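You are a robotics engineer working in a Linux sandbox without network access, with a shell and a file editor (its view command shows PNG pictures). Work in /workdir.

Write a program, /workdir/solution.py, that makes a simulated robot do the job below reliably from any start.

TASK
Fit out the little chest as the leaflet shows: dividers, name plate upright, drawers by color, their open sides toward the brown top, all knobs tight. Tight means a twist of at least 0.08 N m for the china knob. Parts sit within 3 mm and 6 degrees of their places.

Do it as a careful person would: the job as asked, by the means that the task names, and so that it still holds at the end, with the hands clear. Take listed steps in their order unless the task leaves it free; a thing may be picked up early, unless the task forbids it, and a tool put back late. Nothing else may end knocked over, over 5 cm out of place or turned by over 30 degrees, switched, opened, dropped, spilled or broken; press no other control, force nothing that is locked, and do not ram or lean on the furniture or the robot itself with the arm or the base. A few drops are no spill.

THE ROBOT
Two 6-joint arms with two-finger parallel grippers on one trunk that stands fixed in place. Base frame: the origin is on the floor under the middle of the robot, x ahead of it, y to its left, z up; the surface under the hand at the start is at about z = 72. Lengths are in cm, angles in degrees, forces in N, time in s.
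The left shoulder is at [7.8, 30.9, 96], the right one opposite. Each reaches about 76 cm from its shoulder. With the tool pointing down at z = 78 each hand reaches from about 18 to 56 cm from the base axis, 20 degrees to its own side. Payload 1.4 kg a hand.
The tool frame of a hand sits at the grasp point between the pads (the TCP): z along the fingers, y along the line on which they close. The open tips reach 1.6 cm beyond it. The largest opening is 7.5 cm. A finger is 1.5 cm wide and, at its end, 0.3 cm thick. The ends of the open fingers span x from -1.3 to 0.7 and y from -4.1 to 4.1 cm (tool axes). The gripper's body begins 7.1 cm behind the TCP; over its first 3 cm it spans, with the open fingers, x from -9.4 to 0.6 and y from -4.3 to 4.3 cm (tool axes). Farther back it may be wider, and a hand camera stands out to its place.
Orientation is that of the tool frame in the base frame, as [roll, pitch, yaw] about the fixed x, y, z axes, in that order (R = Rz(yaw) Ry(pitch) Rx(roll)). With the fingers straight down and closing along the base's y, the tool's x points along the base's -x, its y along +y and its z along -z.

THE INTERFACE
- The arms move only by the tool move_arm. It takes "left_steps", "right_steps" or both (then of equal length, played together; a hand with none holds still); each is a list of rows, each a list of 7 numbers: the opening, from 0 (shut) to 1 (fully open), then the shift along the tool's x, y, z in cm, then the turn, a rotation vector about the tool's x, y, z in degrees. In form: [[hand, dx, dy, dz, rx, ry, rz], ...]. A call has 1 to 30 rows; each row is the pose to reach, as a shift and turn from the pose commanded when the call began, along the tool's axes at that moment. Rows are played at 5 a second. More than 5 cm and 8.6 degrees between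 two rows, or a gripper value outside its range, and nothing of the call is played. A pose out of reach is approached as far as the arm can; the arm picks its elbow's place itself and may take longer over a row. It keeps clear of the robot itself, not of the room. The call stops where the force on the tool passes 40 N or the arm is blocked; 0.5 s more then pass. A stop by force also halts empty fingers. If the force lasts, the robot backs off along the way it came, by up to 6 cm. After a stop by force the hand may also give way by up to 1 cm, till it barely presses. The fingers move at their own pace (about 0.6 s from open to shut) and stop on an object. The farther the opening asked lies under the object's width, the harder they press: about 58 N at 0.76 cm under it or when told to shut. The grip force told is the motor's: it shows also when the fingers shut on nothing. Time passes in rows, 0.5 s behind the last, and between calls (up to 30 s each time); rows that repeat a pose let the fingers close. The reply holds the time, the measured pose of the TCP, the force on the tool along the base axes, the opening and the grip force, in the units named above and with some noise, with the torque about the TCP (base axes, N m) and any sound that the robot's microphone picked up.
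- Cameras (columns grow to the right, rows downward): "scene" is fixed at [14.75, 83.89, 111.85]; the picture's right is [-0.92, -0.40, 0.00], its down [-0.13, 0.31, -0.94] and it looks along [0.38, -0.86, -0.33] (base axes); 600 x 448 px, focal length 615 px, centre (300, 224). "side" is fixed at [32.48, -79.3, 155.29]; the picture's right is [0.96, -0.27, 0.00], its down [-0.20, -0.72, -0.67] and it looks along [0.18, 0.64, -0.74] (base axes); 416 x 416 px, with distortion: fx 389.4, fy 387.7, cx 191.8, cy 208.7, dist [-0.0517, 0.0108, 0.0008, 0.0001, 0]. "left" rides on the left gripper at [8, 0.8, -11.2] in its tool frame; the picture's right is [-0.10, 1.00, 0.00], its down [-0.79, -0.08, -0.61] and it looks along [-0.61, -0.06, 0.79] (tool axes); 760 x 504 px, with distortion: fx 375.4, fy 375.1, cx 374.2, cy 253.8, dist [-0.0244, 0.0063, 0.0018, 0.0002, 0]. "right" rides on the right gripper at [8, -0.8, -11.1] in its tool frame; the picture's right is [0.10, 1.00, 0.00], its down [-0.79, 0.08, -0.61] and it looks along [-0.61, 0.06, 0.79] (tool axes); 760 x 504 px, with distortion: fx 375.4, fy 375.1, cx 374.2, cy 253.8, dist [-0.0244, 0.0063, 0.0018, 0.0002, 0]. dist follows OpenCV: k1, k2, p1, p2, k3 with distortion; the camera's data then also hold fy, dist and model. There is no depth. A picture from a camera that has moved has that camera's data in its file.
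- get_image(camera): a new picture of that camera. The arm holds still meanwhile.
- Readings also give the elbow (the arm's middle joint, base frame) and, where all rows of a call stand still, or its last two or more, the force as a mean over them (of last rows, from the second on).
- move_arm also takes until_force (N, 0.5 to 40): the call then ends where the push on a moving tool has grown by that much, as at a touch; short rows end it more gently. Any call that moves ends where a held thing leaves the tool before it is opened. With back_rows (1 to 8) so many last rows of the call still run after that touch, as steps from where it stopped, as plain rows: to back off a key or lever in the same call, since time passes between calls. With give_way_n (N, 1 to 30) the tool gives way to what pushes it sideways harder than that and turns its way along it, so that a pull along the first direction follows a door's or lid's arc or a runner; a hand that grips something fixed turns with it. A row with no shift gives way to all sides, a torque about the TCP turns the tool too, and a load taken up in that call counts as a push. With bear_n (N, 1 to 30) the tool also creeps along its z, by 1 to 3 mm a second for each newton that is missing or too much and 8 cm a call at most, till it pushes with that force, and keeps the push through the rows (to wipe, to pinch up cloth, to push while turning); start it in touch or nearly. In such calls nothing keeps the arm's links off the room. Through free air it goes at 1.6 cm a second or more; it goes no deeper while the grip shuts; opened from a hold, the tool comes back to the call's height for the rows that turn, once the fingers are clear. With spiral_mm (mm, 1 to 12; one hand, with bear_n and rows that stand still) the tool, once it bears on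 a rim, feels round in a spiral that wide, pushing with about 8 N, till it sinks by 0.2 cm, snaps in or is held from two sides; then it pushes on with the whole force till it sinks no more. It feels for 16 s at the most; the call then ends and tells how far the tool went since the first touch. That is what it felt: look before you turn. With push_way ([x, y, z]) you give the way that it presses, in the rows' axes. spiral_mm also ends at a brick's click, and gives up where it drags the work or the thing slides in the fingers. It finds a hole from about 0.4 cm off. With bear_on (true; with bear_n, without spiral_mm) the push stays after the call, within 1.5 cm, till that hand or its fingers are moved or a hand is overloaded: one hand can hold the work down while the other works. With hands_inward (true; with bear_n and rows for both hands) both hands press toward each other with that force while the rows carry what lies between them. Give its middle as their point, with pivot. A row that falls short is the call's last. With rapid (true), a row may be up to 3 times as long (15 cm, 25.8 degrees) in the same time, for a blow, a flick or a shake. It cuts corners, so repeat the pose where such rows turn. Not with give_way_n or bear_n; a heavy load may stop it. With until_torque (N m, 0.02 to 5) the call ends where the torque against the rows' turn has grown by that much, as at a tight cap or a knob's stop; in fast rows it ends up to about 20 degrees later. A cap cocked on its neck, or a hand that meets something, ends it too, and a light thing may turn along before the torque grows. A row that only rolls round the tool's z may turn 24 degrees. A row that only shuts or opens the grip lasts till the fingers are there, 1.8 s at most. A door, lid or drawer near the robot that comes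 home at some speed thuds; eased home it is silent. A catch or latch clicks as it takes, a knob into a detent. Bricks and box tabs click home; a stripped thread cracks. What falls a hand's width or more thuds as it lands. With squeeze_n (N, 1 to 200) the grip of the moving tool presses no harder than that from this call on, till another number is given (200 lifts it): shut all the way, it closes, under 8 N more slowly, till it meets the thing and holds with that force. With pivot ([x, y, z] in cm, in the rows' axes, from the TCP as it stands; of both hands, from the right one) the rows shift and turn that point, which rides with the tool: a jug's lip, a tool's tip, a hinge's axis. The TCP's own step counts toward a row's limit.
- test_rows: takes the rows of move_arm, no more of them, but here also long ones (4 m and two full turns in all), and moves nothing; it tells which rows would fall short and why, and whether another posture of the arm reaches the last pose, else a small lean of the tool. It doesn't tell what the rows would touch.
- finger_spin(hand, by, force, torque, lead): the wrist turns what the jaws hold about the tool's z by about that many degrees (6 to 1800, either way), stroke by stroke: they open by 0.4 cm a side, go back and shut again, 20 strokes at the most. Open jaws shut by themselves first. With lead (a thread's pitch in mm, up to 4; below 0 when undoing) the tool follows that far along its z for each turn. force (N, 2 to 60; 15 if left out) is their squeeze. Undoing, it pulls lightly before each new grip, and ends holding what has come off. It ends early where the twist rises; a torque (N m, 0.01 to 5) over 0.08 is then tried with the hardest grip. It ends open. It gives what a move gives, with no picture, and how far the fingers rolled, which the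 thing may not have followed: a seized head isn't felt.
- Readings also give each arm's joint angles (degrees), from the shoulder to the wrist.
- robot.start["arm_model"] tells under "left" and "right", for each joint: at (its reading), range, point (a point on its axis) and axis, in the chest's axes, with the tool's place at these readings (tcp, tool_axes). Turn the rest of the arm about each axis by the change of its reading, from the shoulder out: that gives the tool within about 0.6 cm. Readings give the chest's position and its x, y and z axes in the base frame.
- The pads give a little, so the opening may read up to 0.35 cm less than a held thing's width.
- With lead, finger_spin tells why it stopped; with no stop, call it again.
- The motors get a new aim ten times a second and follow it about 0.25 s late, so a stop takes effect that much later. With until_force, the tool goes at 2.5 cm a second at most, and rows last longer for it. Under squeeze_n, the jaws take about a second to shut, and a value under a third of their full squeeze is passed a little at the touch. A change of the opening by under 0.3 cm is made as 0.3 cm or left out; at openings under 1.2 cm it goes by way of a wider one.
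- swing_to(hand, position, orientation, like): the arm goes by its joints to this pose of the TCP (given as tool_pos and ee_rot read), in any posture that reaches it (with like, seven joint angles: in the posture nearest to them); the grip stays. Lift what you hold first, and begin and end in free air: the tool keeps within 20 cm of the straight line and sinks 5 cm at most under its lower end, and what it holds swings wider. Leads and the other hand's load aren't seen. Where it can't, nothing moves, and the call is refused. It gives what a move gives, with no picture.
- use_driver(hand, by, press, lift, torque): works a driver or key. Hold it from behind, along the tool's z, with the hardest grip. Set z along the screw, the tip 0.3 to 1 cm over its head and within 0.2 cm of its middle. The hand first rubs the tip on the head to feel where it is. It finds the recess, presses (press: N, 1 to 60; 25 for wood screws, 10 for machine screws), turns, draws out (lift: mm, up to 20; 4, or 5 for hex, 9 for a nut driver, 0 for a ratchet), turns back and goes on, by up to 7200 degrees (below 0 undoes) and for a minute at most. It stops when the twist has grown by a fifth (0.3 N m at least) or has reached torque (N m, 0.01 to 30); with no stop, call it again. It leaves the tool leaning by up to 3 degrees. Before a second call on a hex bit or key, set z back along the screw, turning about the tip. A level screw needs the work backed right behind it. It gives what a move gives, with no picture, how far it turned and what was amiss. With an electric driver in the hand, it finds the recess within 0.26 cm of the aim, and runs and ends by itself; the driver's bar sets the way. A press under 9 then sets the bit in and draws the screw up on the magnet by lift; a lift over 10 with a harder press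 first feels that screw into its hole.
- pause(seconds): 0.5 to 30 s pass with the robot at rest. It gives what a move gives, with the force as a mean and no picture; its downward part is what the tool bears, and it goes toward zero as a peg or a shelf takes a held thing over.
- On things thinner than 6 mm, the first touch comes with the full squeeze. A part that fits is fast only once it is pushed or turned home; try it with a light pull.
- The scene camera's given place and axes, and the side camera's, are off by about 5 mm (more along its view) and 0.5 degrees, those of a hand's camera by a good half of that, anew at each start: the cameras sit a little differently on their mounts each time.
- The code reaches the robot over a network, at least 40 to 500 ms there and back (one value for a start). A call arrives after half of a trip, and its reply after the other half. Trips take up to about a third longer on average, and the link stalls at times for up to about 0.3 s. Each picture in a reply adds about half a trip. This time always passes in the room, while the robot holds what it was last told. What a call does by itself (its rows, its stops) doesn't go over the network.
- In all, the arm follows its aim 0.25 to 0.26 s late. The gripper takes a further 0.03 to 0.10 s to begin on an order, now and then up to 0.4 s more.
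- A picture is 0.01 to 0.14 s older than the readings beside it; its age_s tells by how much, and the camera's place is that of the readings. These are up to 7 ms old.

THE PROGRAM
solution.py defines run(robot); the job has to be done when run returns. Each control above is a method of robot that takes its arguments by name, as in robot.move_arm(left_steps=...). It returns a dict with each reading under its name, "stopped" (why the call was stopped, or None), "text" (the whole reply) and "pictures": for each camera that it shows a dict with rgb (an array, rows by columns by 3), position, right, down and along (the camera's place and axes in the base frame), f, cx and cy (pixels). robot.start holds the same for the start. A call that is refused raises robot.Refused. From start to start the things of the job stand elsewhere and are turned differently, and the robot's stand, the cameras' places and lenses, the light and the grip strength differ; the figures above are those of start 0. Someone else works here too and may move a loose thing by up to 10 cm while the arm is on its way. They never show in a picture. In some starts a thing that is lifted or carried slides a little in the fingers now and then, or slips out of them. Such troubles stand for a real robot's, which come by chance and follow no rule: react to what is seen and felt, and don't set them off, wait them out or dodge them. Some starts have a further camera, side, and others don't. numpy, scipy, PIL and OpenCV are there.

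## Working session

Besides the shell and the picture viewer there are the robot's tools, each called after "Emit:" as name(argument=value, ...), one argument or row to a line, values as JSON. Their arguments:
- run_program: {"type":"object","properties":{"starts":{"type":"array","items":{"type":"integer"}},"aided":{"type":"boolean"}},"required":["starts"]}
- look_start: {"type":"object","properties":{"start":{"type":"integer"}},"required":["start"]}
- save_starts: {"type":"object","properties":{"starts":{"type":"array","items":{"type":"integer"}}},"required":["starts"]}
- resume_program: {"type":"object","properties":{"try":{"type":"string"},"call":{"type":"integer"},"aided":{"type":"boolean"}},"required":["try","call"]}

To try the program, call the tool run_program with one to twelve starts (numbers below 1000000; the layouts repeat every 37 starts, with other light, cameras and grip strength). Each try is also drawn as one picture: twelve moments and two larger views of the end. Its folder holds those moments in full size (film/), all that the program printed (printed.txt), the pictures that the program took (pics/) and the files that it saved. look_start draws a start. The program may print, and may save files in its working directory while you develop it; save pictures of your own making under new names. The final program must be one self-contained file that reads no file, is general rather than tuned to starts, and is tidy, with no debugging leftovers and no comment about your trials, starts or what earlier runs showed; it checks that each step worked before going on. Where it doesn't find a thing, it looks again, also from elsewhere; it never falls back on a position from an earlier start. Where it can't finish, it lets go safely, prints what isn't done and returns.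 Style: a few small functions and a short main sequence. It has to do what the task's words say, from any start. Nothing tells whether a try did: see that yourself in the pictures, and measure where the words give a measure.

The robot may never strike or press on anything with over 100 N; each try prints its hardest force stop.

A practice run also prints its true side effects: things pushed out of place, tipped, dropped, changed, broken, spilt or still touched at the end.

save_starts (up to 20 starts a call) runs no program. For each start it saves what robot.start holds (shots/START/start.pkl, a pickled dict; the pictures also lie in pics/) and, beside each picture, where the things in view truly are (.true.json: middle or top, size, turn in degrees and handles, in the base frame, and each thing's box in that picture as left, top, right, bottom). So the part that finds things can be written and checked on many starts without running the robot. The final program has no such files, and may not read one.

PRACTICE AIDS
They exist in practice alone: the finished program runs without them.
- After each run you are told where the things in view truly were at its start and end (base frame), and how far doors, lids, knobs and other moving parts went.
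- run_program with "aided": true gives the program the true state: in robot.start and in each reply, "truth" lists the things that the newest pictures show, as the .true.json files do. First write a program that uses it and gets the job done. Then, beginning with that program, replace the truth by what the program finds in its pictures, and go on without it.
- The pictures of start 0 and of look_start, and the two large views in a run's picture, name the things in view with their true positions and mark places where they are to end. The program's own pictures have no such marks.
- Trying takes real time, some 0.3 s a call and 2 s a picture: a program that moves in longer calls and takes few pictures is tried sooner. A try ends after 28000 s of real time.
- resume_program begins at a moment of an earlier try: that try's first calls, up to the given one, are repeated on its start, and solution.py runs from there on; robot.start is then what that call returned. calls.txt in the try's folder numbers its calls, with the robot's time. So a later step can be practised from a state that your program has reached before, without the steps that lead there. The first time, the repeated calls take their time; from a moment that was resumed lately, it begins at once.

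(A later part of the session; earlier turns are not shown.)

```bash
cd /workdir && ls && wc -l src/*.py *.py && cat src/00_head.py src/10_geometry.py
```

```text
an1.py
an2.py
b1.py
build.py
bun.py
bundle.py
c1.py
c10.py
c11.py
c12.py
c13.py
c2.py
c3.py
c4.py
c5.py
c6.py
c7.py
c8.py
c9.py
dev_base.py
dev_data.py
dev_skill.py
dev_skill2.py
dl.py
e1.py
e2.py
e3.py
e4.py
e5.py
e6.py
e7.py
fr3.pkl
g_div.py
g_drawer.py
g_knob.py
g_pins.py
g_plate.py
geo_fing.py
geo_fing2.py
geo_frame.py
k1.py
k2.py
k3.py
kin.py
lib.py
mkstate.py
mont.py
pics
runs
shots
show.py
sight.pkl
solution.py
src
start0
state.py
t1.py
t_chest.py
t_knob.py
truth.py
v
vis0.py
zoom.py
    22 src/00_head.py
   131 src/10_geometry.py
   238 src/20_vision.py
   129 src/30_arm.py
   107 src/40_shapes.py
   130 src/50_calibrate.py
    13 an1.py
    13 an2.py
     9 b1.py
     6 build.py
    37 bun.py
    22 bundle.py
    13 c1.py
    10 c10.py
    11 c11.py
    12 c12.py
    12 c13.py
    10 c2.py
    28 c3.py
    10 c4.py
    13 c5.py
    10 c6.py
    20 c7.py
    17 c8.py
    11 c9.py
    31 dev_base.py
    22 dev_data.py
    46 dev_skill.py
    51 dev_skill2.py
    27 dl.py
     7 e1.py
    21 e2.py
    12 e3.py
    21 e4.py
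    30 e5.py
     8 e6.py
    17 e7.py
    36 g_div.py
    26 g_drawer.py
    16 g_knob.py
    19 g_pins.py
    27 g_plate.py
    31 geo_fing.py
    53 geo_fing2.py
    38 geo_frame.py
    10 k1.py
    31 k2.py
    23 k3.py
    57 kin.py
   757 lib.py
     3 mkstate.py
    17 mont.py
    16 show.py
   908 solution.py
     1 state.py
    13 t1.py
    18 t_chest.py
    22 t_knob.py
    15 truth.py
    76 vis0.py
    16 zoom.py
  3556 total
"""Fits out the little color chest: dividers, name plate, drawers and knobs.

Lengths are in cm and angles in radians; a pose is a 4 x 4 matrix in the base frame.
"""
import itertools
from dataclasses import dataclass
from functools import cached_property

import cv2
import numpy as np
from scipy.optimize import least_squares
from scipy.spatial.transform import Rotation

DEG = np.pi / 180
TABLE = 72.0
BOARD = 72.9


class Trouble(Exception):
    """A step didn't work."""


# ---------------------------------------------------------------- poses

def shift(x=0.0, y=0.0, z=0.0):
    """Pure translations; the arguments may be arrays."""
    xyz = np.stack(np.broadcast_arrays(x, y, z), -1)
    poses = np.tile(np.eye(4), xyz.shape[:-1] + (1, 1))
    poses[..., :3, 3] = xyz
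    return poses


def turn(axis, angle):
    """Pure turns about the x, y or z axis; the angle may be an array."""
    angle = np.asarray(angle, float)
    i, j = {"x": (1, 2), "y": (2, 0), "z": (0, 1)}[axis]
    poses = np.tile(np.eye(4), angle.shape + (1, 1))
    poses[..., i, i] = poses[..., j, j] = np.cos(angle)
    poses[..., j, i] = np.sin(angle)
    poses[..., i, j] = -np.sin(angle)
    return poses


def from_twist(twist):
    """Poses from a shift and a rotation vector."""
    twist = np.asarray(twist, float)
    poses = shift(*twist[..., :3].T)
    poses[..., :3, :3] = Rotation.from_rotvec(twist[..., 3:]).as_matrix()
    return poses


def to_twist(poses):
    return np.concatenate([poses[..., :3, 3], Rotation.from_matrix(poses[..., :3, :3]).as_rotvec()], -1)


def invert(poses):
    return np.linalg.inv(poses)


def carry(poses, points):
    """Points given in the poses' axes, in the parent's axes."""
    return points @ np.swapaxes(poses[..., :3, :3], -1, -2) + poses[..., None, :3, 3]


def place(poses, point):
    return poses[..., :3, :3] @ np.asarray(point, float) + poses[..., :3, 3]


def norm(vectors):
    return np.linalg.norm(vectors, axis=-1)


def unit(vectors):
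    return vectors / (norm(vectors)[..., None] + 1e-12)


def yaw_of(pose):
    return np.arctan2(pose[..., 1, 0], pose[..., 0, 0])


def lean_of(pose):
    return np.arccos(np.clip(pose[..., 2, 2], -1, 1))


def standing(x, y, z, yaw):
    return shift(x, y, z) @ turn("z", yaw)


def pointing_down(x, y, z, yaw=0.0, pitch=0.0):
    """A tool pose; with a positive pitch the fingers point ahead."""
    return standing(x, y, z, yaw) @ turn("y", np.pi - np.asarray(pitch))


def blend(start, end, parts):
    """Poses that lie the given parts of the way from start to end."""
    return start @ from_twist(np.outer(parts, to_twist(invert(start) @ end)))


def grid(*axes):
    """All combinations of the values, as one flat array for each axis."""
    return [values.ravel() for values in np.meshgrid(*axes, indexing="ij")]


# ---------------------------------------------------------------- the arm's build

SHOULDER = 2.0
LINKS = np.array([26.38, 25.24, 7.37])
WRIST_TO_TCP = shift(4.4, 0, 16.64)
JOINT_LOW = np.array([-140, -80, 10, -74, -88, -118]) * DEG
JOINT_HIGH = np.array([140, 110, 160, 101, 88, 118]) * DEG
JOINT_FRICTION = np.array([0.3, 1.2, 0.8, 0.5, 0.6, 0.5]) * DEG


def arm_base(side):
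    return shift(6, 30 * side, 96)


def forward(joints, side):
    """Tool poses for joint angles: base, shoulder, elbow, wrist pitch, wrist yaw and roll."""
    slopes = np.cumsum(joints[..., 1:4], -1)
    wrist = shift(SHOULDER + np.sin(slopes) @ LINKS, 0, np.cos(slopes) @ LINKS)
    hand = turn("y", slopes[..., 2]) @ turn("x", joints[..., 4]) @ turn("z", joints[..., 5])
    return arm_base(side) @ turn("z", joints[..., 0]) @ wrist @ hand @ WRIST_TO_TCP


def backward(poses, side):
    """Joint angles for tool poses. Out of reach, the elbow's angle is negative."""
    wrist = invert(arm_base(side)) @ poses @ invert(WRIST_TO_TCP)
    base = np.arctan2(wrist[..., 1, 3], wrist[..., 0, 3])
    wrist = turn("z", -base) @ wrist
    slope = np.pi - np.arctan2(wrist[..., 0, 2], -wrist[..., 2, 2])
    out = wrist[..., 0, 3] - SHOULDER - LINKS[2] * np.sin(slope)
    up = wrist[..., 2, 3] - LINKS[2] * np.cos(slope)
    bend = (out ** 2 + up ** 2 - LINKS[0] ** 2 - LINKS[1] ** 2) / (2 * LINKS[0] * LINKS[1])
    elbow = np.where(bend > 1, 1 - bend, np.arccos(np.clip(bend, -1, 1)))
    shoulder = np.arctan2(out, up) - np.arctan2(LINKS[1] * np.sin(elbow), LINKS[0] + LINKS[1] * np.cos(elbow))
    side_turn = -np.arcsin(np.clip(wrist[..., 1, 2], -1, 1))
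    roll = np.arctan2(wrist[..., 1, 0], wrist[..., 1, 1])
    return np.stack([base, shoulder, elbow, slope - shoulder - elbow, side_turn, roll], -1)


def joint_room(joints):
    """How far the nearest joint is from its end."""
    return np.minimum(joints - JOINT_LOW, JOINT_HIGH - joints).min(-1)


def joint_levers(joints):
    """The lever of the hand's weight at the shoulder, the elbow and the wrist."""
    slopes = np.cumsum(joints[..., 1:4], -1)
    reaches = np.sin(slopes) * (LINKS + [0, 0, 3])
    return np.cumsum(reaches[..., ::-1], -1)[..., ::-1]
```

```bash
cd /workdir && cat src/20_vision.py src/30_arm.py
```

```text
# ---------------------------------------------------------------- pictures and edge fitting

NO_BOXES = np.zeros((0, 2, 3))
FINGER_OUTSIDE = np.array([[0.61, 0.295, 1.45], [0.61, 0.75, -1.1], [0.61, 1.21, -2.2], [0.61, 2.134, -4.4]])
FINGER_INSIDE = np.array([[0.3, 0.01, 1.65], [-0.514, 0.01, 1.6], [-1.144, 0.0, 0.9], [-1.929, 0.01, 0.0],
                          [-3.113, 0.095, -1.3], [-4.366, 0.178, -2.7]])
FINGER_TIP = np.array([[0.61, 0.05, 1.56], [0.61, 0.16, 1.56]])


def on_finger(points, side, gap):
    return (np.asarray(points) + [0, gap / 2, 0]) * [1, side, 1]


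class Shape:
    """Points along a thing's edges with the pieces of edge they stand for, and boxes that fill it, in its own axes."""

    def __init__(self, lines, boxes=NO_BOXES, step=0.25):
        points, tangents = [], []
        for line in lines:
            for a, b in itertools.pairwise(np.array(line, float)):
                count = max(1, round(norm(b - a) / step))
                points.append(a + np.outer((np.arange(count) + 0.5) / count, b - a))
                tangents.append(np.tile((b - a) / count, (count, 1)))
        self.points, self.tangents = np.vstack(points), np.vstack(tangents)
        self.boxes = np.sort(np.array(boxes, float), axis=1)
        low, high = self.points.min(0), self.points.max(0)
        self.middle, self.radius = (low + high) / 2, norm(high - low) / 2

    def edges(self, eye):
        """The edge points that the thing itself doesn't hide from the eye, and their pieces of edge."""
        seen = ~behind(self.points, eye, self.boxes)
        return self.points[seen], self.tangents[seen]


def behind(points, eye, boxes):
    """Which points one of the boxes hides from the eye."""
    enter, leave = 0.0, 1.0
    for axis in range(3):
        ray = eye[axis] - points[:, axis] + 1e-9
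        first = (boxes[:, :1, axis] + 0.01 - points[:, axis]) / ray
        second = (boxes[:, 1:, axis] - 0.01 - points[:, axis]) / ray
        enter, leave = np.maximum(enter, np.minimum(first, second)), np.minimum(leave, np.maximum(first, second))
    return (leave > enter).any(0)


def finger_shape(gap):
    lines = [on_finger(line, side, gap) for side in (-1, 1) for line in (FINGER_OUTSIDE, FINGER_INSIDE, FINGER_TIP)]
    return Shape(lines, step=0.15)


class View:
    """A picture without distortion, the camera's pose, and the mask of what the gripper leaves free."""

    def __init__(self, picture, camera):
        self.focal = np.array([picture["f"], picture.get("fy", picture["f"])])
        self.centre = np.array([picture["cx"], picture["cy"]])
        lens = np.c_[np.r_[np.diag(self.focal), [[0, 0]]], [*self.centre, 1]]
        bend = np.array(picture.get("dist", np.zeros(5)), float)
        straight = cv2.undistort(np.ascontiguousarray(picture["rgb"]), lens, bend)
        self.rgb = cv2.GaussianBlur(straight.astype(np.float32), (0, 0), 0.6)
        self.free = cv2.erode((straight.max(2) > 0).astype(np.uint8), np.ones((7, 7)), borderValue=0)
        self.camera = camera
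        self.maps = {}

    def mask_gripper(self, tool, gap):
        root = [[0.61, 2.7, -5.3], [0.61, 2.8, -7.5], [0.61, 0, -7.5], [-8.6, 0.3, -7.5]]
        finger = np.vstack([FINGER_TIP, FINGER_OUTSIDE, root, FINGER_INSIDE[::-1]])
        body = [[0.8, -7, -6.1], [0.8, 7, -6.1], [2, 7, -10.5], [2, -7, -10.5]]
        hidden = np.zeros_like(self.free)
        for outline in (on_finger(finger, -1, gap), on_finger(finger, 1, gap), np.array(body)):
            cv2.fillPoly(hidden, [self.project(carry(tool, outline)).round().astype(np.int32)], 1)
        self.free[cv2.dilate(hidden, np.ones((7, 7))) > 0] = 0

    @property
    def eye(self):
        return self.camera[:3, 3]

    def project(self, points):
        local = (points - self.eye) @ self.camera[:3, :3]
        return local[..., :2] / np.maximum(local[..., 2:], 0.5) * self.focal + self.centre

    def on_level(self, pixels, height):
        """The points at a height that the pixels show."""
        flat = (pixels - self.centre) / self.focal
        rays = np.concatenate([flat, np.ones_like(flat[..., :1])], -1) @ self.camera[:3, :3].T
        return self.eye + rays * (height - self.eye[2]) / np.minimum(rays[..., 2:], -1e-3)

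    def sample(self, image, pixels):
        """The image's values at an array of pixels; zero outside the picture."""
        rows = np.asarray(pixels, np.float32).reshape(-1, 2)
        padded = np.resize(rows, (len(rows) // 1024 + 1, 1024, 2))
        values = cv2.remap(image, padded, None, cv2.INTER_LINEAR)
        return values.reshape(-1, *image.shape[2:])[:len(rows)].reshape(pixels.shape[:-1] + image.shape[2:])

    def uncovered(self, points, covers):
        """Which points lie behind none of the covers, which are pairs of a pose and boxes."""
        seen = np.ones(len(points), bool)
        for pose, boxes in covers:
            local = carry(invert(pose), np.vstack([points, self.eye]))
            seen &= ~behind(local[:-1], local[-1], boxes)
        return seen

    def shows(self, points, covers=()):
        return (self.sample(self.free, self.project(points)) > 0) & self.uncovered(points, covers)

    def find_edges(self, points, tangents, reach):
        """Across each point: the normal, the pixel of the likeliest edge within reach, how clear that edge is,
        and the point's share of the outline."""
        pixels = self.project(points)
        pieces = self.project(points + tangents) - pixels
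        along = unit(pieces)
        normals = along[:, ::-1] * [-1, 1]
        offsets = np.arange(-reach - 1, reach + 1.1, 0.5)
        across = pixels[:, None] + normals[:, None] * offsets[:, None]
        profile = sum(self.sample(self.rgb, across + step * along[:, None]) for step in (-1, 0, 1)) / 3
        slope = norm(profile[:, 2:] - profile[:, :-2])
        before, here, after = slope[:, :-2], slope[:, 1:-1], slope[:, 2:]
        peaks = (here > before) & (here >= after) & (here > 3) & (self.sample(self.free, across[:, 2:-2]) > 0)
        places = offsets[2:-2] + 0.25 * peaks * (before - after) / np.where(peaks, before - 2 * here + after, -1)
        merit = peaks * np.minimum(here, 25) * np.exp(-0.5 * (places / (0.6 * reach)) ** 2)
        best = np.arange(len(points)), merit.argmax(1)
        clear = peaks[best] * np.minimum(here[best] / 14, 1)
        return normals, pixels + normals * places[best][:, None], clear, np.minimum(norm(pieces) / 4, 2)

    def edge_maps(self, shrink):
        """Of the shrunk picture, for each of 8 directions: how well an edge that runs this way shows nearby."""
        if shrink not in self.maps:
            small, free = (cv2.resize(image, None, fx=1 / shrink, fy=1 / shrink, interpolation=cv2.INTER_AREA)
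                           for image in (np.sqrt(self.rgb + 10), self.free.astype(np.float32)))
            slope = cv2.Sobel(small, -1, 1, 0) + 1j * cv2.Sobel(small, -1, 0, 1)
            doubled = (slope ** 2).sum(2)
            size = np.sqrt(abs(doubled))
            strength = np.minimum(size / 4, 1) * size / (cv2.dilate(size, np.ones((3, 3))) + 0.01) * (free > 0.99)
            maps = []
            for way in range(8):
                match = np.maximum(-np.cos(np.angle(doubled) - way * np.pi / 4), 0) ** 4
                near = cv2.GaussianBlur(cv2.dilate((strength * match).astype(np.float32), np.ones((3, 3))), (0, 0), 1.0)
                maps.append(np.pad((near - 0.6 * cv2.blur(near, (21, 21)) - 0.1) * free, 1))
            self.maps[shrink] = np.array(maps)
        return self.maps[shrink]


def scan(shape, pose, view, radius, covers=()):
    """Slides a shape over the view, by a radius in cm at most. Gives its best score and the pose that has it."""
    middle = place(pose, shape.middle)
    scale = view.focal[0] / max((middle - view.eye) @ view.camera[:3, 2], 5)
    shrink = int(np.clip(shape.radius * scale / 28 + 0.5, 1, 6))
    maps = view.edge_maps(shrink)
    points, tangents = shape.edges(place(invert(pose), view.eye))
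    seen = view.uncovered(carry(pose, points), covers)
    points, tangents = carry(pose, points[seen]), tangents[seen] @ pose[:3, :3].T
    pixels = view.project(points)
    along = view.project(points + tangents) - pixels
    ways = np.round(np.arctan2(along[:, 1], along[:, 0]) * 8 / np.pi).astype(int) % 8
    reach = int(radius * scale / shrink / 2) + 1
    steps = 2 * np.arange(-reach, reach + 1)
    columns, rows = np.round((pixels.T + 0.5) / shrink + 0.5).astype(int)[:, :, None] + steps
    looked_up = maps[ways[:, None, None], rows.clip(0, maps.shape[1] - 1)[:, :, None],
                     columns.clip(0, maps.shape[2] - 1)[:, None]]
    scores = np.tensordot(norm(along), looked_up, 1) / (norm(along).sum() + 1)
    row, column = np.unravel_index(scores.argmax(), scores.shape)
    moved = view.on_level(view.project(middle) + shrink * steps[[column, row]], middle[2])
    return scores.max(), shift(*moved - middle) @ pose


@dataclass
class Fit:
    pose: np.ndarray
    quality: float
    count: float
    strain: float = 0.0

    @property
    def evidence(self):
        return (self.quality - 0.4) * self.count - self.strain


def match_edges(shape, frame, inner, view, reach, covers):
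    """The shape's visible edge points in the frame's axes, and the edges that the view has near them."""
    pose = frame @ inner
    points, tangents = shape.edges(place(invert(pose), view.eye))
    seen = view.shows(carry(pose, points), covers)
    found = view.find_edges(carry(pose, points[seen]), tangents[seen] @ pose[:3, :3].T, reach)
    return view, carry(inner, points[seen]), *found


def edge_errors(frame, view, points, normals, targets):
    """How far the edges lie from the projected points, and how that changes with a twist of the frame."""
    to_camera = invert(view.camera) @ frame
    local = carry(to_camera, points)
    pull = normals * view.focal / local[:, 2:]
    pull = np.c_[pull, -(pull * local[:, :2]).sum(1) / local[:, 2]] @ to_camera[:3, :3]
    return ((targets - view.project(carry(frame, points))) * normals).sum(1), np.c_[pull, np.cross(points, pull)]


def fit_shape(shape, pose, view, spread, reaches=(8, 5, 3, 2), covers=(), anchor=None, axes=None):
    """Moves a shape onto the edges in a view. The spread tells how far it may lie from the anchor,
    along and about the given axes. Both are the first pose unless they are given."""
    anchor = pose if anchor is None else anchor
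    axes = anchor if axes is None else axes
    inner = invert(axes) @ anchor
    frame = pose @ invert(inner)
    stiffness = np.diag(1 / np.square(spread))
    for reach in reaches:
        *match, clear, shares = match_edges(shape, frame, inner, view, reach, covers)
        if shares.sum() < 6:
            return Fit(pose, 0.0, 0)
        for _ in range(2):
            errors, slopes = edge_errors(frame, *match)
            weighted = slopes.T * clear * shares / (1 + (4 * errors / reach) ** 2)
            back = stiffness @ to_twist(invert(frame) @ axes)
            frame = frame @ from_twist(np.linalg.solve(weighted @ slopes + stiffness, weighted @ errors + back))
    strain = np.square(to_twist(invert(axes) @ frame) / spread).sum() / 2
    return Fit(frame @ inner, np.average(clear * (abs(errors) < 1), weights=shares), shares.sum(), strain)


def best_fit(shape, poses, view, spread, tries=20, **options):
    """The best fit from the poses, and from chance poses near the best one while that isn't clear."""
    options.setdefault("anchor", poses[0])
    best = max((fit_shape(shape, pose, view, spread, **options) for pose in poses), key=lambda fit: fit.evidence)
    chance = np.random.default_rng(0)
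    for _ in range(tries):
        if best.quality > 0.92:
            break
        centre = shift(*place(best.pose, shape.middle))
        steps = chance.normal(size=7)
        sight = centre[:3, 3] - view.eye
        twist = np.r_[norm(sight) * 0.007 * steps[:3] + sight * 0.03 * steps[3], np.median(spread[3:]) * steps[4:] / 2]
        fit = fit_shape(shape, centre @ from_twist(twist) @ invert(centre) @ best.pose, view, spread, **options)
        best = max(best, fit, key=lambda fit: fit.evidence)
    return best


def loose(cm, degrees):
    """A spread that is the same along all axes."""
    return np.array([cm] * 3 + [degrees * DEG] * 3)


# ---------------------------------------------------------------- an arm

FULL_GAP = 7.5
USUAL_ERRORS = np.r_[np.array([0, 0, -0.5, 0.5, 0, 0, 0.017, 0.031, 0.065]) * DEG, 0.3, 0, 0, 0, -1 * DEG]
ERROR_SPREAD = np.r_[np.array([0.6, 1.2, 1.3, 3.5, 1.5, 3, 0.02, 0.02, 0.03]) * DEG, 1.4, 0.6, 0.6, [0.5 * DEG] * 2]
WOBBLE = np.outer([(-1) ** (row // 2) * (2.2 - 0.22 * (row // 2)) for row in range(18)],
                  JOINT_FRICTION * [1, 1, -1, 1, 1, 1])


def true_joints(joints, errors):
    """The joints' true angles, given their readings and the arm's errors."""
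    bent = joints + errors[:6]
    bent[..., 1:4] += joint_levers(joints) * errors[6:9]
    return bent


def stand_error(side, errors):
    return arm_base(side) @ from_twist([*errors[9:], 0]) @ invert(arm_base(side))


def true_pose(joints, side, errors):
    return stand_error(side, errors) @ forward(true_joints(joints, errors), side)


def read_pose(reply, name):
    pose = shift(*reply[name + "_tool_pos"])
    pose[:3, :3] = Rotation.from_euler("xyz", reply[name + "_ee_rot"], degrees=True).as_matrix()
    return pose


def read_camera(picture):
    pose = shift(*picture["position"])
    pose[:3, :3] = Rotation.from_matrix(np.c_[picture["right"], picture["down"], picture["along"]]).as_matrix()
    return pose


class Arm:
    """One arm with its camera. All poses are true ones: the readings are corrected by `errors`, which
    holds the joints' offsets, their sag, and the shift and lean of the arm's base."""

    def __init__(self, robot, name):
        self.robot, self.name = robot, name
        self.side = 1 if name == "left" else -1
        self.errors = USUAL_ERRORS
        self.opening = 1.0
        self.take_reply(robot.start)
        self.aim = self.joints
        self.read_mount = invert(read_pose(robot.start, name)) @ read_camera(robot.start["pictures"][name])
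        self.mount = self.read_mount

    def take_reply(self, reply):
        self.reply = reply
        self.joints = backward(read_pose(reply, self.name), self.side)
        self.gap = reply[self.name + "_finger_gap"]

    @property
    def tool(self):
        return true_pose(self.joints, self.side, self.errors)

    def solve(self, poses):
        """The readings at which the tool truly has these poses."""
        wanted = backward(invert(stand_error(self.side, self.errors)) @ poses, self.side)
        joints = wanted - self.errors[:6]
        return joints + wanted - true_joints(joints, self.errors)

    def room(self, poses):
        """How far the poses are from the joints' ends and from a stretched elbow."""
        return np.minimum(joint_room(self.solve(poses)), backward(poses, self.side)[..., 2] - JOINT_LOW[2])

    def rows(self, path):
        steps = to_twist(invert(forward(self.aim, self.side)) @ forward(path, self.side))
        return np.c_[np.full(len(path), self.opening), steps[:, :3], steps[:, 3:] / DEG].tolist()

    def play(self, path, **options):
        """Plays joint angles, one row each, and tells why it was stopped, if it was."""
        for part in np.array_split(path, len(path) // 22 + 1):
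            self.take_reply(self.robot.move_arm(**{self.name + "_steps": self.rows(part)}, **options))
            lost = norm(forward(part[-1], self.side)[:3, 3] - forward(self.joints, self.side)[:3, 3]) > 4
            self.aim = self.joints if self.reply["stopped"] or lost else part[-1]
            if self.reply["stopped"] or lost:
                return self.reply["stopped"] or "fell short"
        return None

    def spaced(self, path, step):
        """Rows from the aim through the path, at most a step in cm and 7 degrees apart."""
        path = np.vstack([self.aim, path])
        poses = forward(path, self.side)
        moves = to_twist(invert(poses[:-1]) @ poses[1:])
        way = np.r_[0, np.cumsum(np.maximum(norm(moves[:, :3]) / step, norm(moves[:, 3:]) / (7 * DEG)) + 1e-6)]
        marks = np.linspace(0, way[-1], int(way[-1]) + 2)[1:]
        return np.stack([np.interp(marks, way, column) for column in path.T], -1)

    def line(self, pose, step=2.0, wobble=0.0, **options):
        """Moves straight to a pose. A dying wobble at the end shakes the joints free of their friction."""
        path = self.solve(blend(true_pose(self.aim, self.side, self.errors), pose, np.linspace(0, 1, 13)[1:]))
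        return self.follow(path, step, wobble, **options)

    def follow(self, path, step, wobble, **options):
        rows = self.spaced(path, step)
        if wobble:
            rows = np.vstack([rows, path[-1] + wobble * WOBBLE, path[-1]])
        stopped = self.play(rows, **options)
        if wobble and not stopped:
            self.aim = (self.aim + self.joints) / 2
        return stopped

    def swing(self, pose, wobble=0.0):
        """Goes by the joints to a pose, no lower on the way than at the lower end."""
        path = self.aim + np.outer(np.linspace(0, 1, 21), self.solve(pose) - self.aim)
        poses = forward(path, self.side)
        sunk = np.maximum(poses[[0, -1], 2, 3].min() - poses[:, 2, 3], 0)
        raised = backward(shift(z=sunk) @ poses, self.side)
        path = np.where((joint_room(raised) > 0)[:, None], raised, path)
        return self.follow(path[1:], 4.0, wobble)

    def set_gap(self, gap, rows=3, **options):
        self.opening = min(gap / FULL_GAP, 1.0)
        return self.play(np.tile(self.aim, (rows, 1)), **options)

    def look(self, masked=True):
        picture = self.robot.get_image(camera=self.name)["pictures"][self.name]
        self.joints = backward(read_camera(picture) @ invert(self.read_mount), self.side)
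        view = View(picture, self.tool @ self.mount)
        view.arm, view.joints = self, self.joints
        if masked:
            view.mask_gripper(self.tool, self.gap)
        return view
```

```bash
cd /workdir && cat src/40_shapes.py src/50_calibrate.py
```

```text
# ---------------------------------------------------------------- the things' shapes

RIM = 5.2
FLOOR = 0.8
CELL_X, CELL_Y = 5.9, 5.1


def rectangle(x0, x1, y0, y1, z):
    return [(x0, y0, z), (x1, y0, z), (x1, y1, z), (x0, y1, z), (x0, y0, z)]


def circle(x, y, z, radius, corners=12):
    radius /= np.cos(np.pi / corners)
    return [(x + radius * np.cos(a), y + radius * np.sin(a), z) for a in np.linspace(0, 2 * np.pi, corners + 1)]


def chest_shape():
    """The chest lies on its back; the origin is under the middle of its cavity, y points to the brown top."""
    lines = [rectangle(-9.8, 9.8, -6.05, 8.25, RIM), rectangle(-10.4, 10.4, 8.3, 9.15, 5.8)]
    boxes = [[(-9.8, -6.05, 0), (9.8, 8.25, FLOOR)], [(-10.4, 8.3, 0), (10.4, 9.15, 5.8)],
             [(-9.8, -6.05, 0), (9.8, -5.15, RIM)], [(-9.8, 5.15, 0), (9.8, 8.25, RIM)]]
    for side in (-1, 1):
        boxes.append([(side * 8.9, -6.05, 0), (side * 9.8, 8.25, RIM)])
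        lines += [[(side * 9.8, -6.05, 0), (side * 9.8, -6.05, RIM)], [(side * 10.4, 9.15, 0), (side * 10.4, 9.15, 5.8)]]
        for a, b in ((-4.85, -0.31), (0.31, 4.85)):
            boxes.append([(side * 8.6, a, 0), (side * 9.8, b, RIM)])
            lines += [[(side * 8.6, a, z), (side * 8.6, b, z)] for z in (FLOOR, RIM)]
        for a, b in ((-8.6, -3.26), (-2.64, 2.64), (3.26, 8.6)):
            boxes.append([(a, side * 4.85, 0), (b, side * 5.85, RIM)])
            lines += [[(a, side * 4.85, z), (b, side * 4.85, z)] for z in (FLOOR, RIM)]
        grooves = [(side * 8.6, y) for y in (-0.31, 0.31)] + [(x, side * 4.85) for x in (-3.26, -2.64, 2.64, 3.26)]
        lines += [[(x, y, FLOOR), (x, y, RIM)] for x, y in grooves]
    return Shape(lines, boxes, step=0.3)


def divider_shape(half, notches, notches_up):
    """A divider stands on its origin's level and runs along x. The short edges across it count manifold,
    as they alone place it when it is seen edge-on."""
    edge, other = (4.4, 0) if notches_up else (0, 4.4)
    outline = [(-half, other), (-half, edge)]
    for x in notches:
        outline += [(x - 0.31, edge), (x - 0.31, 2.2), (x + 0.31, 2.2), (x + 0.31, edge)]
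    outline += [(half, edge), (half, other), (-half, other)]
    lines = [[(x, y, z) for x, z in outline] for y in (-0.25, 0.25)]
    lines += 5 * [[(x, -0.2, z), (x, 0.2, z)] for x, z in outline[:-1]]
    ends = np.array([x for x, z in outline if z == edge]).reshape(-1, 2)
    boxes = [[(-half, -0.25, 2.2), (half, 0.25, other)]] + [[(a, -0.25, edge), (b, 0.25, other)] for a, b in ends]
    return Shape(lines, boxes, step=0.2)


def plate_shape():
    """The plate's origin is under its middle, y points to the top of its word."""
    lines = [line for z in (0.02, 1.0) for side in (-1, 1)
             for line in ([(-2.5, side, z), (2.5, side, z)], [(2.7 * side, -0.8, z), (2.7 * side, 0.8, z)])]
    lines += [circle(x, 0, 1, 0.29, 8) for x in (-2.1, 2.1)]
    return Shape(lines, [[(-2.7, -1, 0), (2.7, 1, 1)]], step=0.15)


def drawer_shape():
    """A drawer stands on its origin's level with its front up, y points to its open side."""
    lines = [line for z in (4.29, 5.17) for side in (-1, 1) for line in (
        [(-2.6, 2.42 * side, z), (2.6, 2.42 * side, z)], [(2.82 * side, -2.2, z), (2.82 * side, 2.2, z)])]
    lines += [rectangle(-2.56, 2.56, -2.2, 2.2, 0)]
    lines += [[(x, y, 0), (x, y, 4.25)] for x in (-2.56, 2.56) for y in (-2.2, 2.2)]
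    lines += [[(-2.25, 2.2, 4.25), (-2.25, 2.2, 0.3), (2.25, 2.2, 0.3), (2.25, 2.2, 4.25)]]
    boxes = [[(-2.82, -2.42, 4.29), (2.82, 2.42, 5.17)], [(-2.56, -2.2, 0), (2.56, 2.2, 4.3)],
             [(-0.3, -0.3, 5), (0.3, 0.3, 6.2)]]
    return Shape(lines, boxes)


class KnobShape(Shape):
    """A knob stands on its origin. It is a turned body, so its outline depends on the eye."""
    RADII = np.array([0, 0.3, 0.8, 0.62, 0.62, 1.0, 1.15, 1.13, 0.8, 0])
    HEIGHTS = np.array([0, 0, 0, 0.5, 0.95, 1.15, 1.45, 1.93, 2.3, 2.4])

    def __init__(self):
        super().__init__([[(0, 0, 0), (0, 0, 2.8)]], [[(-1, -1, 1), (1, 1, 2.4)], [(-0.7, -0.7, 0), (0.7, 0.7, 1)]])
        way = np.arange(32) * np.pi / 16
        outward = np.c_[np.cos(way), np.sin(way), 0 * way]
        self.rings = self.RADII[:, None, None] * outward + self.HEIGHTS[:, None, None] * [0, 0, 1]
        self.around = np.cross([0, 0, np.pi / 16], self.rings)
        self.upward = np.diff(self.rings, axis=0) / 2

    def edges(self, eye):
        facing = (np.cross(self.around[2], self.upward) * (eye - self.rings[1:])).sum(2) > 0
        on_ring = facing[:-1] != facing[1:]
        on_ring[:2] |= facing[0]
        on_ring[6] |= unit(eye)[2] > 0.65
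        on_ring[2:4] = False
        on_band = (facing != np.roll(facing, 1, axis=1)) & (self.RADII[1:] * self.RADII[:-1] > 0)[:, None]
        starts, pieces = self.rings[:-1][on_band], self.upward[on_band]
        points = np.vstack([self.rings[1:-1][on_ring], starts + 0.5 * pieces, starts + 1.5 * pieces])
        tangents = np.vstack([self.around[1:-1][on_ring], pieces, pieces])
        rises = (self.HEIGHTS[:, None] - points[:, 2]) / (eye[2] - points[:, 2] + 1e-9)
        crossings = points[:, :2] + rises[..., None] * (eye - points)[:, :2]
        hidden = ((rises > 1e-6) & (norm(crossings) < self.RADII[:, None] - 0.02)).any(0)
        return points[~hidden], tangents[~hidden]


CHEST = chest_shape()
LONG_DIVIDER = divider_shape(8.85, (-2.95, 2.95), True)
SHORT_DIVIDER = divider_shape(5.1, (0,), False)
PLATE = plate_shape()
DRAWER = drawer_shape()
KNOB = KnobShape()


# ---------------------------------------------------------------- calibration

AHEAD = np.array([0, 15, 70, 95, 0, 0]) * DEG
SURVEY = [(25, 44, 99, 0, -5), (42, 46, 97, -10, 5), (42, 18, 97, 5, 0), (25, 16, 99, -15, -5)]


def rest_pose(arm):
    return pointing_down(22, 48 * arm.side, 98)


def survey_poses(arm):
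    return [pointing_down(x, y * arm.side, z, yaw * arm.side * DEG, pitch * DEG) for x, y, z, yaw, pitch in SURVEY]


def match_fingers(views, tool):
    """Fits the fingers' outlines in all views. Gives the worst quality and the tool's pose."""
    for reaches in ((8, 5, 3), (2,)):
        fits = []
        for view, fingers in views:
            fits.append(fit_shape(fingers, tool, view, [0.4, 0.4, 0.4, *[0.25 * DEG] * 3], reaches, anchor=np.eye(4)))
            tool = fits[-1].pose
    return min(fit.quality for fit in fits), tool


def fit_mount(arm):
    """Finds where the camera truly sits, from the fingers' outlines at two gaps."""
    views = []
    for gap in (FULL_GAP, 3):
        arm.set_gap(gap)
        views.append((arm.look(masked=False), finger_shape(arm.gap)))
        views[-1][0].camera = arm.read_mount
    steps = np.linspace(-1, 1, 6)
    firsts = shift(*grid(steps, steps * 0.7, steps))
    quality, tool = max((match_fingers(views, first) for first in firsts), key=lambda found: found[0])
    arm.mount = invert(tool) @ arm.read_mount
    return quality > 0.8


def spot_chest(view, poses, radius):
    """The best fit of the chest near any of the poses."""
    scans = sorted((scan(CHEST, pose, view, radius) for pose in poses), key=lambda found: -found[0])
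    firsts = [pose for _, pose in scans[:4]]
    return best_fit(CHEST, [*firsts, firsts[0] @ turn("z", np.pi)], view, loose(3, 6), 30, reaches=(12, 8, 5, 3, 2))


def search_chest(views):
    """The chest's pose from the view that shows it best, or None."""
    x, y, yaw = grid([30, 42, 54], [-12, 0, 12, 24], np.arange(36) * 10 * DEG)
    fits = [spot_chest(view, standing(x, y, TABLE, yaw), 7) for view in views]
    best = max(fits, key=lambda fit: fit.evidence * (fit.quality > 0.75))
    return best.pose if best.quality > 0.75 else None


def viewing_poses(arm, target, distance, yaws, pitches, tilts=(0,)):
    """Tool poses from which the camera sees the target clear of the fingers."""
    yaw, pitch, tilt = grid(yaws, pitches, tilts)
    sight = arm.mount[:3, 3] + distance * np.array([-np.sin(22 * DEG), 0, np.cos(22 * DEG)])
    return pointing_down(*target, yaw, pitch) @ turn("x", tilt) @ shift(*-sight)


def calibration_poses(arm, chest, count):
    """Views of the chest whose joint angles differ as much as they can, ordered by the wrist's roll."""
    middle = carry(chest, np.array([[0, 1.2, RIM]]))[0]
    poses = np.vstack([viewing_poses(arm, middle, distance, np.arange(-180, 180, 15) * DEG,
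                                     np.array([-15, 0, 15, 30]) * DEG, np.array([-25, -12, 0, 12, 25]) * DEG)
                       for distance in (24, 32)])
    usable = (arm.room(poses) > 6 * DEG) & (poses[:, 2, 3] > 86) & (poses[:, 0, 3] > 24)
    usable &= (poses[:, 0, 3] < middle[0] + 3) & (poses[:, 1, 3] * arm.side > -18)
    poses = poses[usable & (arm.solve(poses)[:, 2] > 40 * DEG)]
    joints = arm.solve(poses) * [2, 2, 1, 2, 2, 1]
    chosen = [int(joints[:, 5].argmin())]
    while len(chosen) < count:
        chosen.append(int(norm(joints[:, None] - joints[chosen]).min(1).argmax()))
    return poses[sorted(chosen, key=lambda index: joints[index, 5])]


def fit_errors(arms, sightings, chest):
    """Fits the arms' errors and the chest's place to sightings: (arm, joints, chest in the tool's axes).
    Gives the chest's pose and each sighting's misfit."""
    def misfits(values):
        errors = dict(zip(arms, values[3:].reshape(len(arms), -1)))
        seen = np.array([true_pose(joints, arm.side, errors[arm]) @ local for arm, joints, local in sightings])
        return to_twist(invert(standing(*values[:2], TABLE, values[2])) @ seen) * [1, 1, 1, 15, 15, 15]

    def residuals(values):
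        sizes = misfits(values) / 0.1
        sizes /= (1 + (sizes ** 2).sum(1, keepdims=True) / 25) ** 0.25
        errors = values[3:].reshape(len(arms), -1)
        ahead = [true_pose(AHEAD, arm.side, own) - forward(AHEAD, arm.side) for arm, own in zip(arms, errors)]
        return np.r_[sizes.ravel(), ((errors - USUAL_ERRORS) / ERROR_SPREAD).ravel(), np.ravel(ahead)[3::4] / 0.3]

    first = np.r_[chest[:2, 3], yaw_of(chest), np.concatenate([arm.errors for arm in arms])]
    values = least_squares(residuals, first, x_scale=np.r_[1, 1, 0.05, np.tile(ERROR_SPREAD, len(arms))]).x
    for arm, errors in zip(arms, values[3:].reshape(len(arms), -1)):
        arm.errors = errors
    return standing(*values[:2], TABLE, values[2]), norm(misfits(values))


def survey(arm, poses):
    """Views from the poses, past the shut fingers."""
    arm.opening = 0.0
    views = []
    for pose in poses:
        arm.swing(pose)
        views.append(arm.look())
    return views


def calibrate(arms):
    """Fits the arms' errors to views of the chest. Gives the chest's pose and all views."""
    views, sightings = [], []
    for arm in arms:
        arm.swing(pointing_down(38, 24 * arm.side, 91))
        fit_mount(arm)
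        views += survey(arm, survey_poses(arm))
        chest = search_chest(views[-len(SURVEY):])
        if chest is None:
            raise Trouble("the chest isn't in sight")
        for view in survey(arm, calibration_poses(arm, chest, 7)):
            fit = spot_chest(view, chest @ turn("z", np.arange(-12, 13, 4) * DEG), 8)
            views.append(view)
            if fit.quality > 0.75:
                sightings.append((arm, view.joints, arm.mount @ invert(view.camera) @ fit.pose))
        arm.swing(rest_pose(arm))
    chest, misfits = fit_errors(arms, sightings, chest)
    for view in views:
        view.camera = true_pose(view.joints, view.arm.side, view.arm.errors) @ view.arm.mount
    return chest, views, misfits
```

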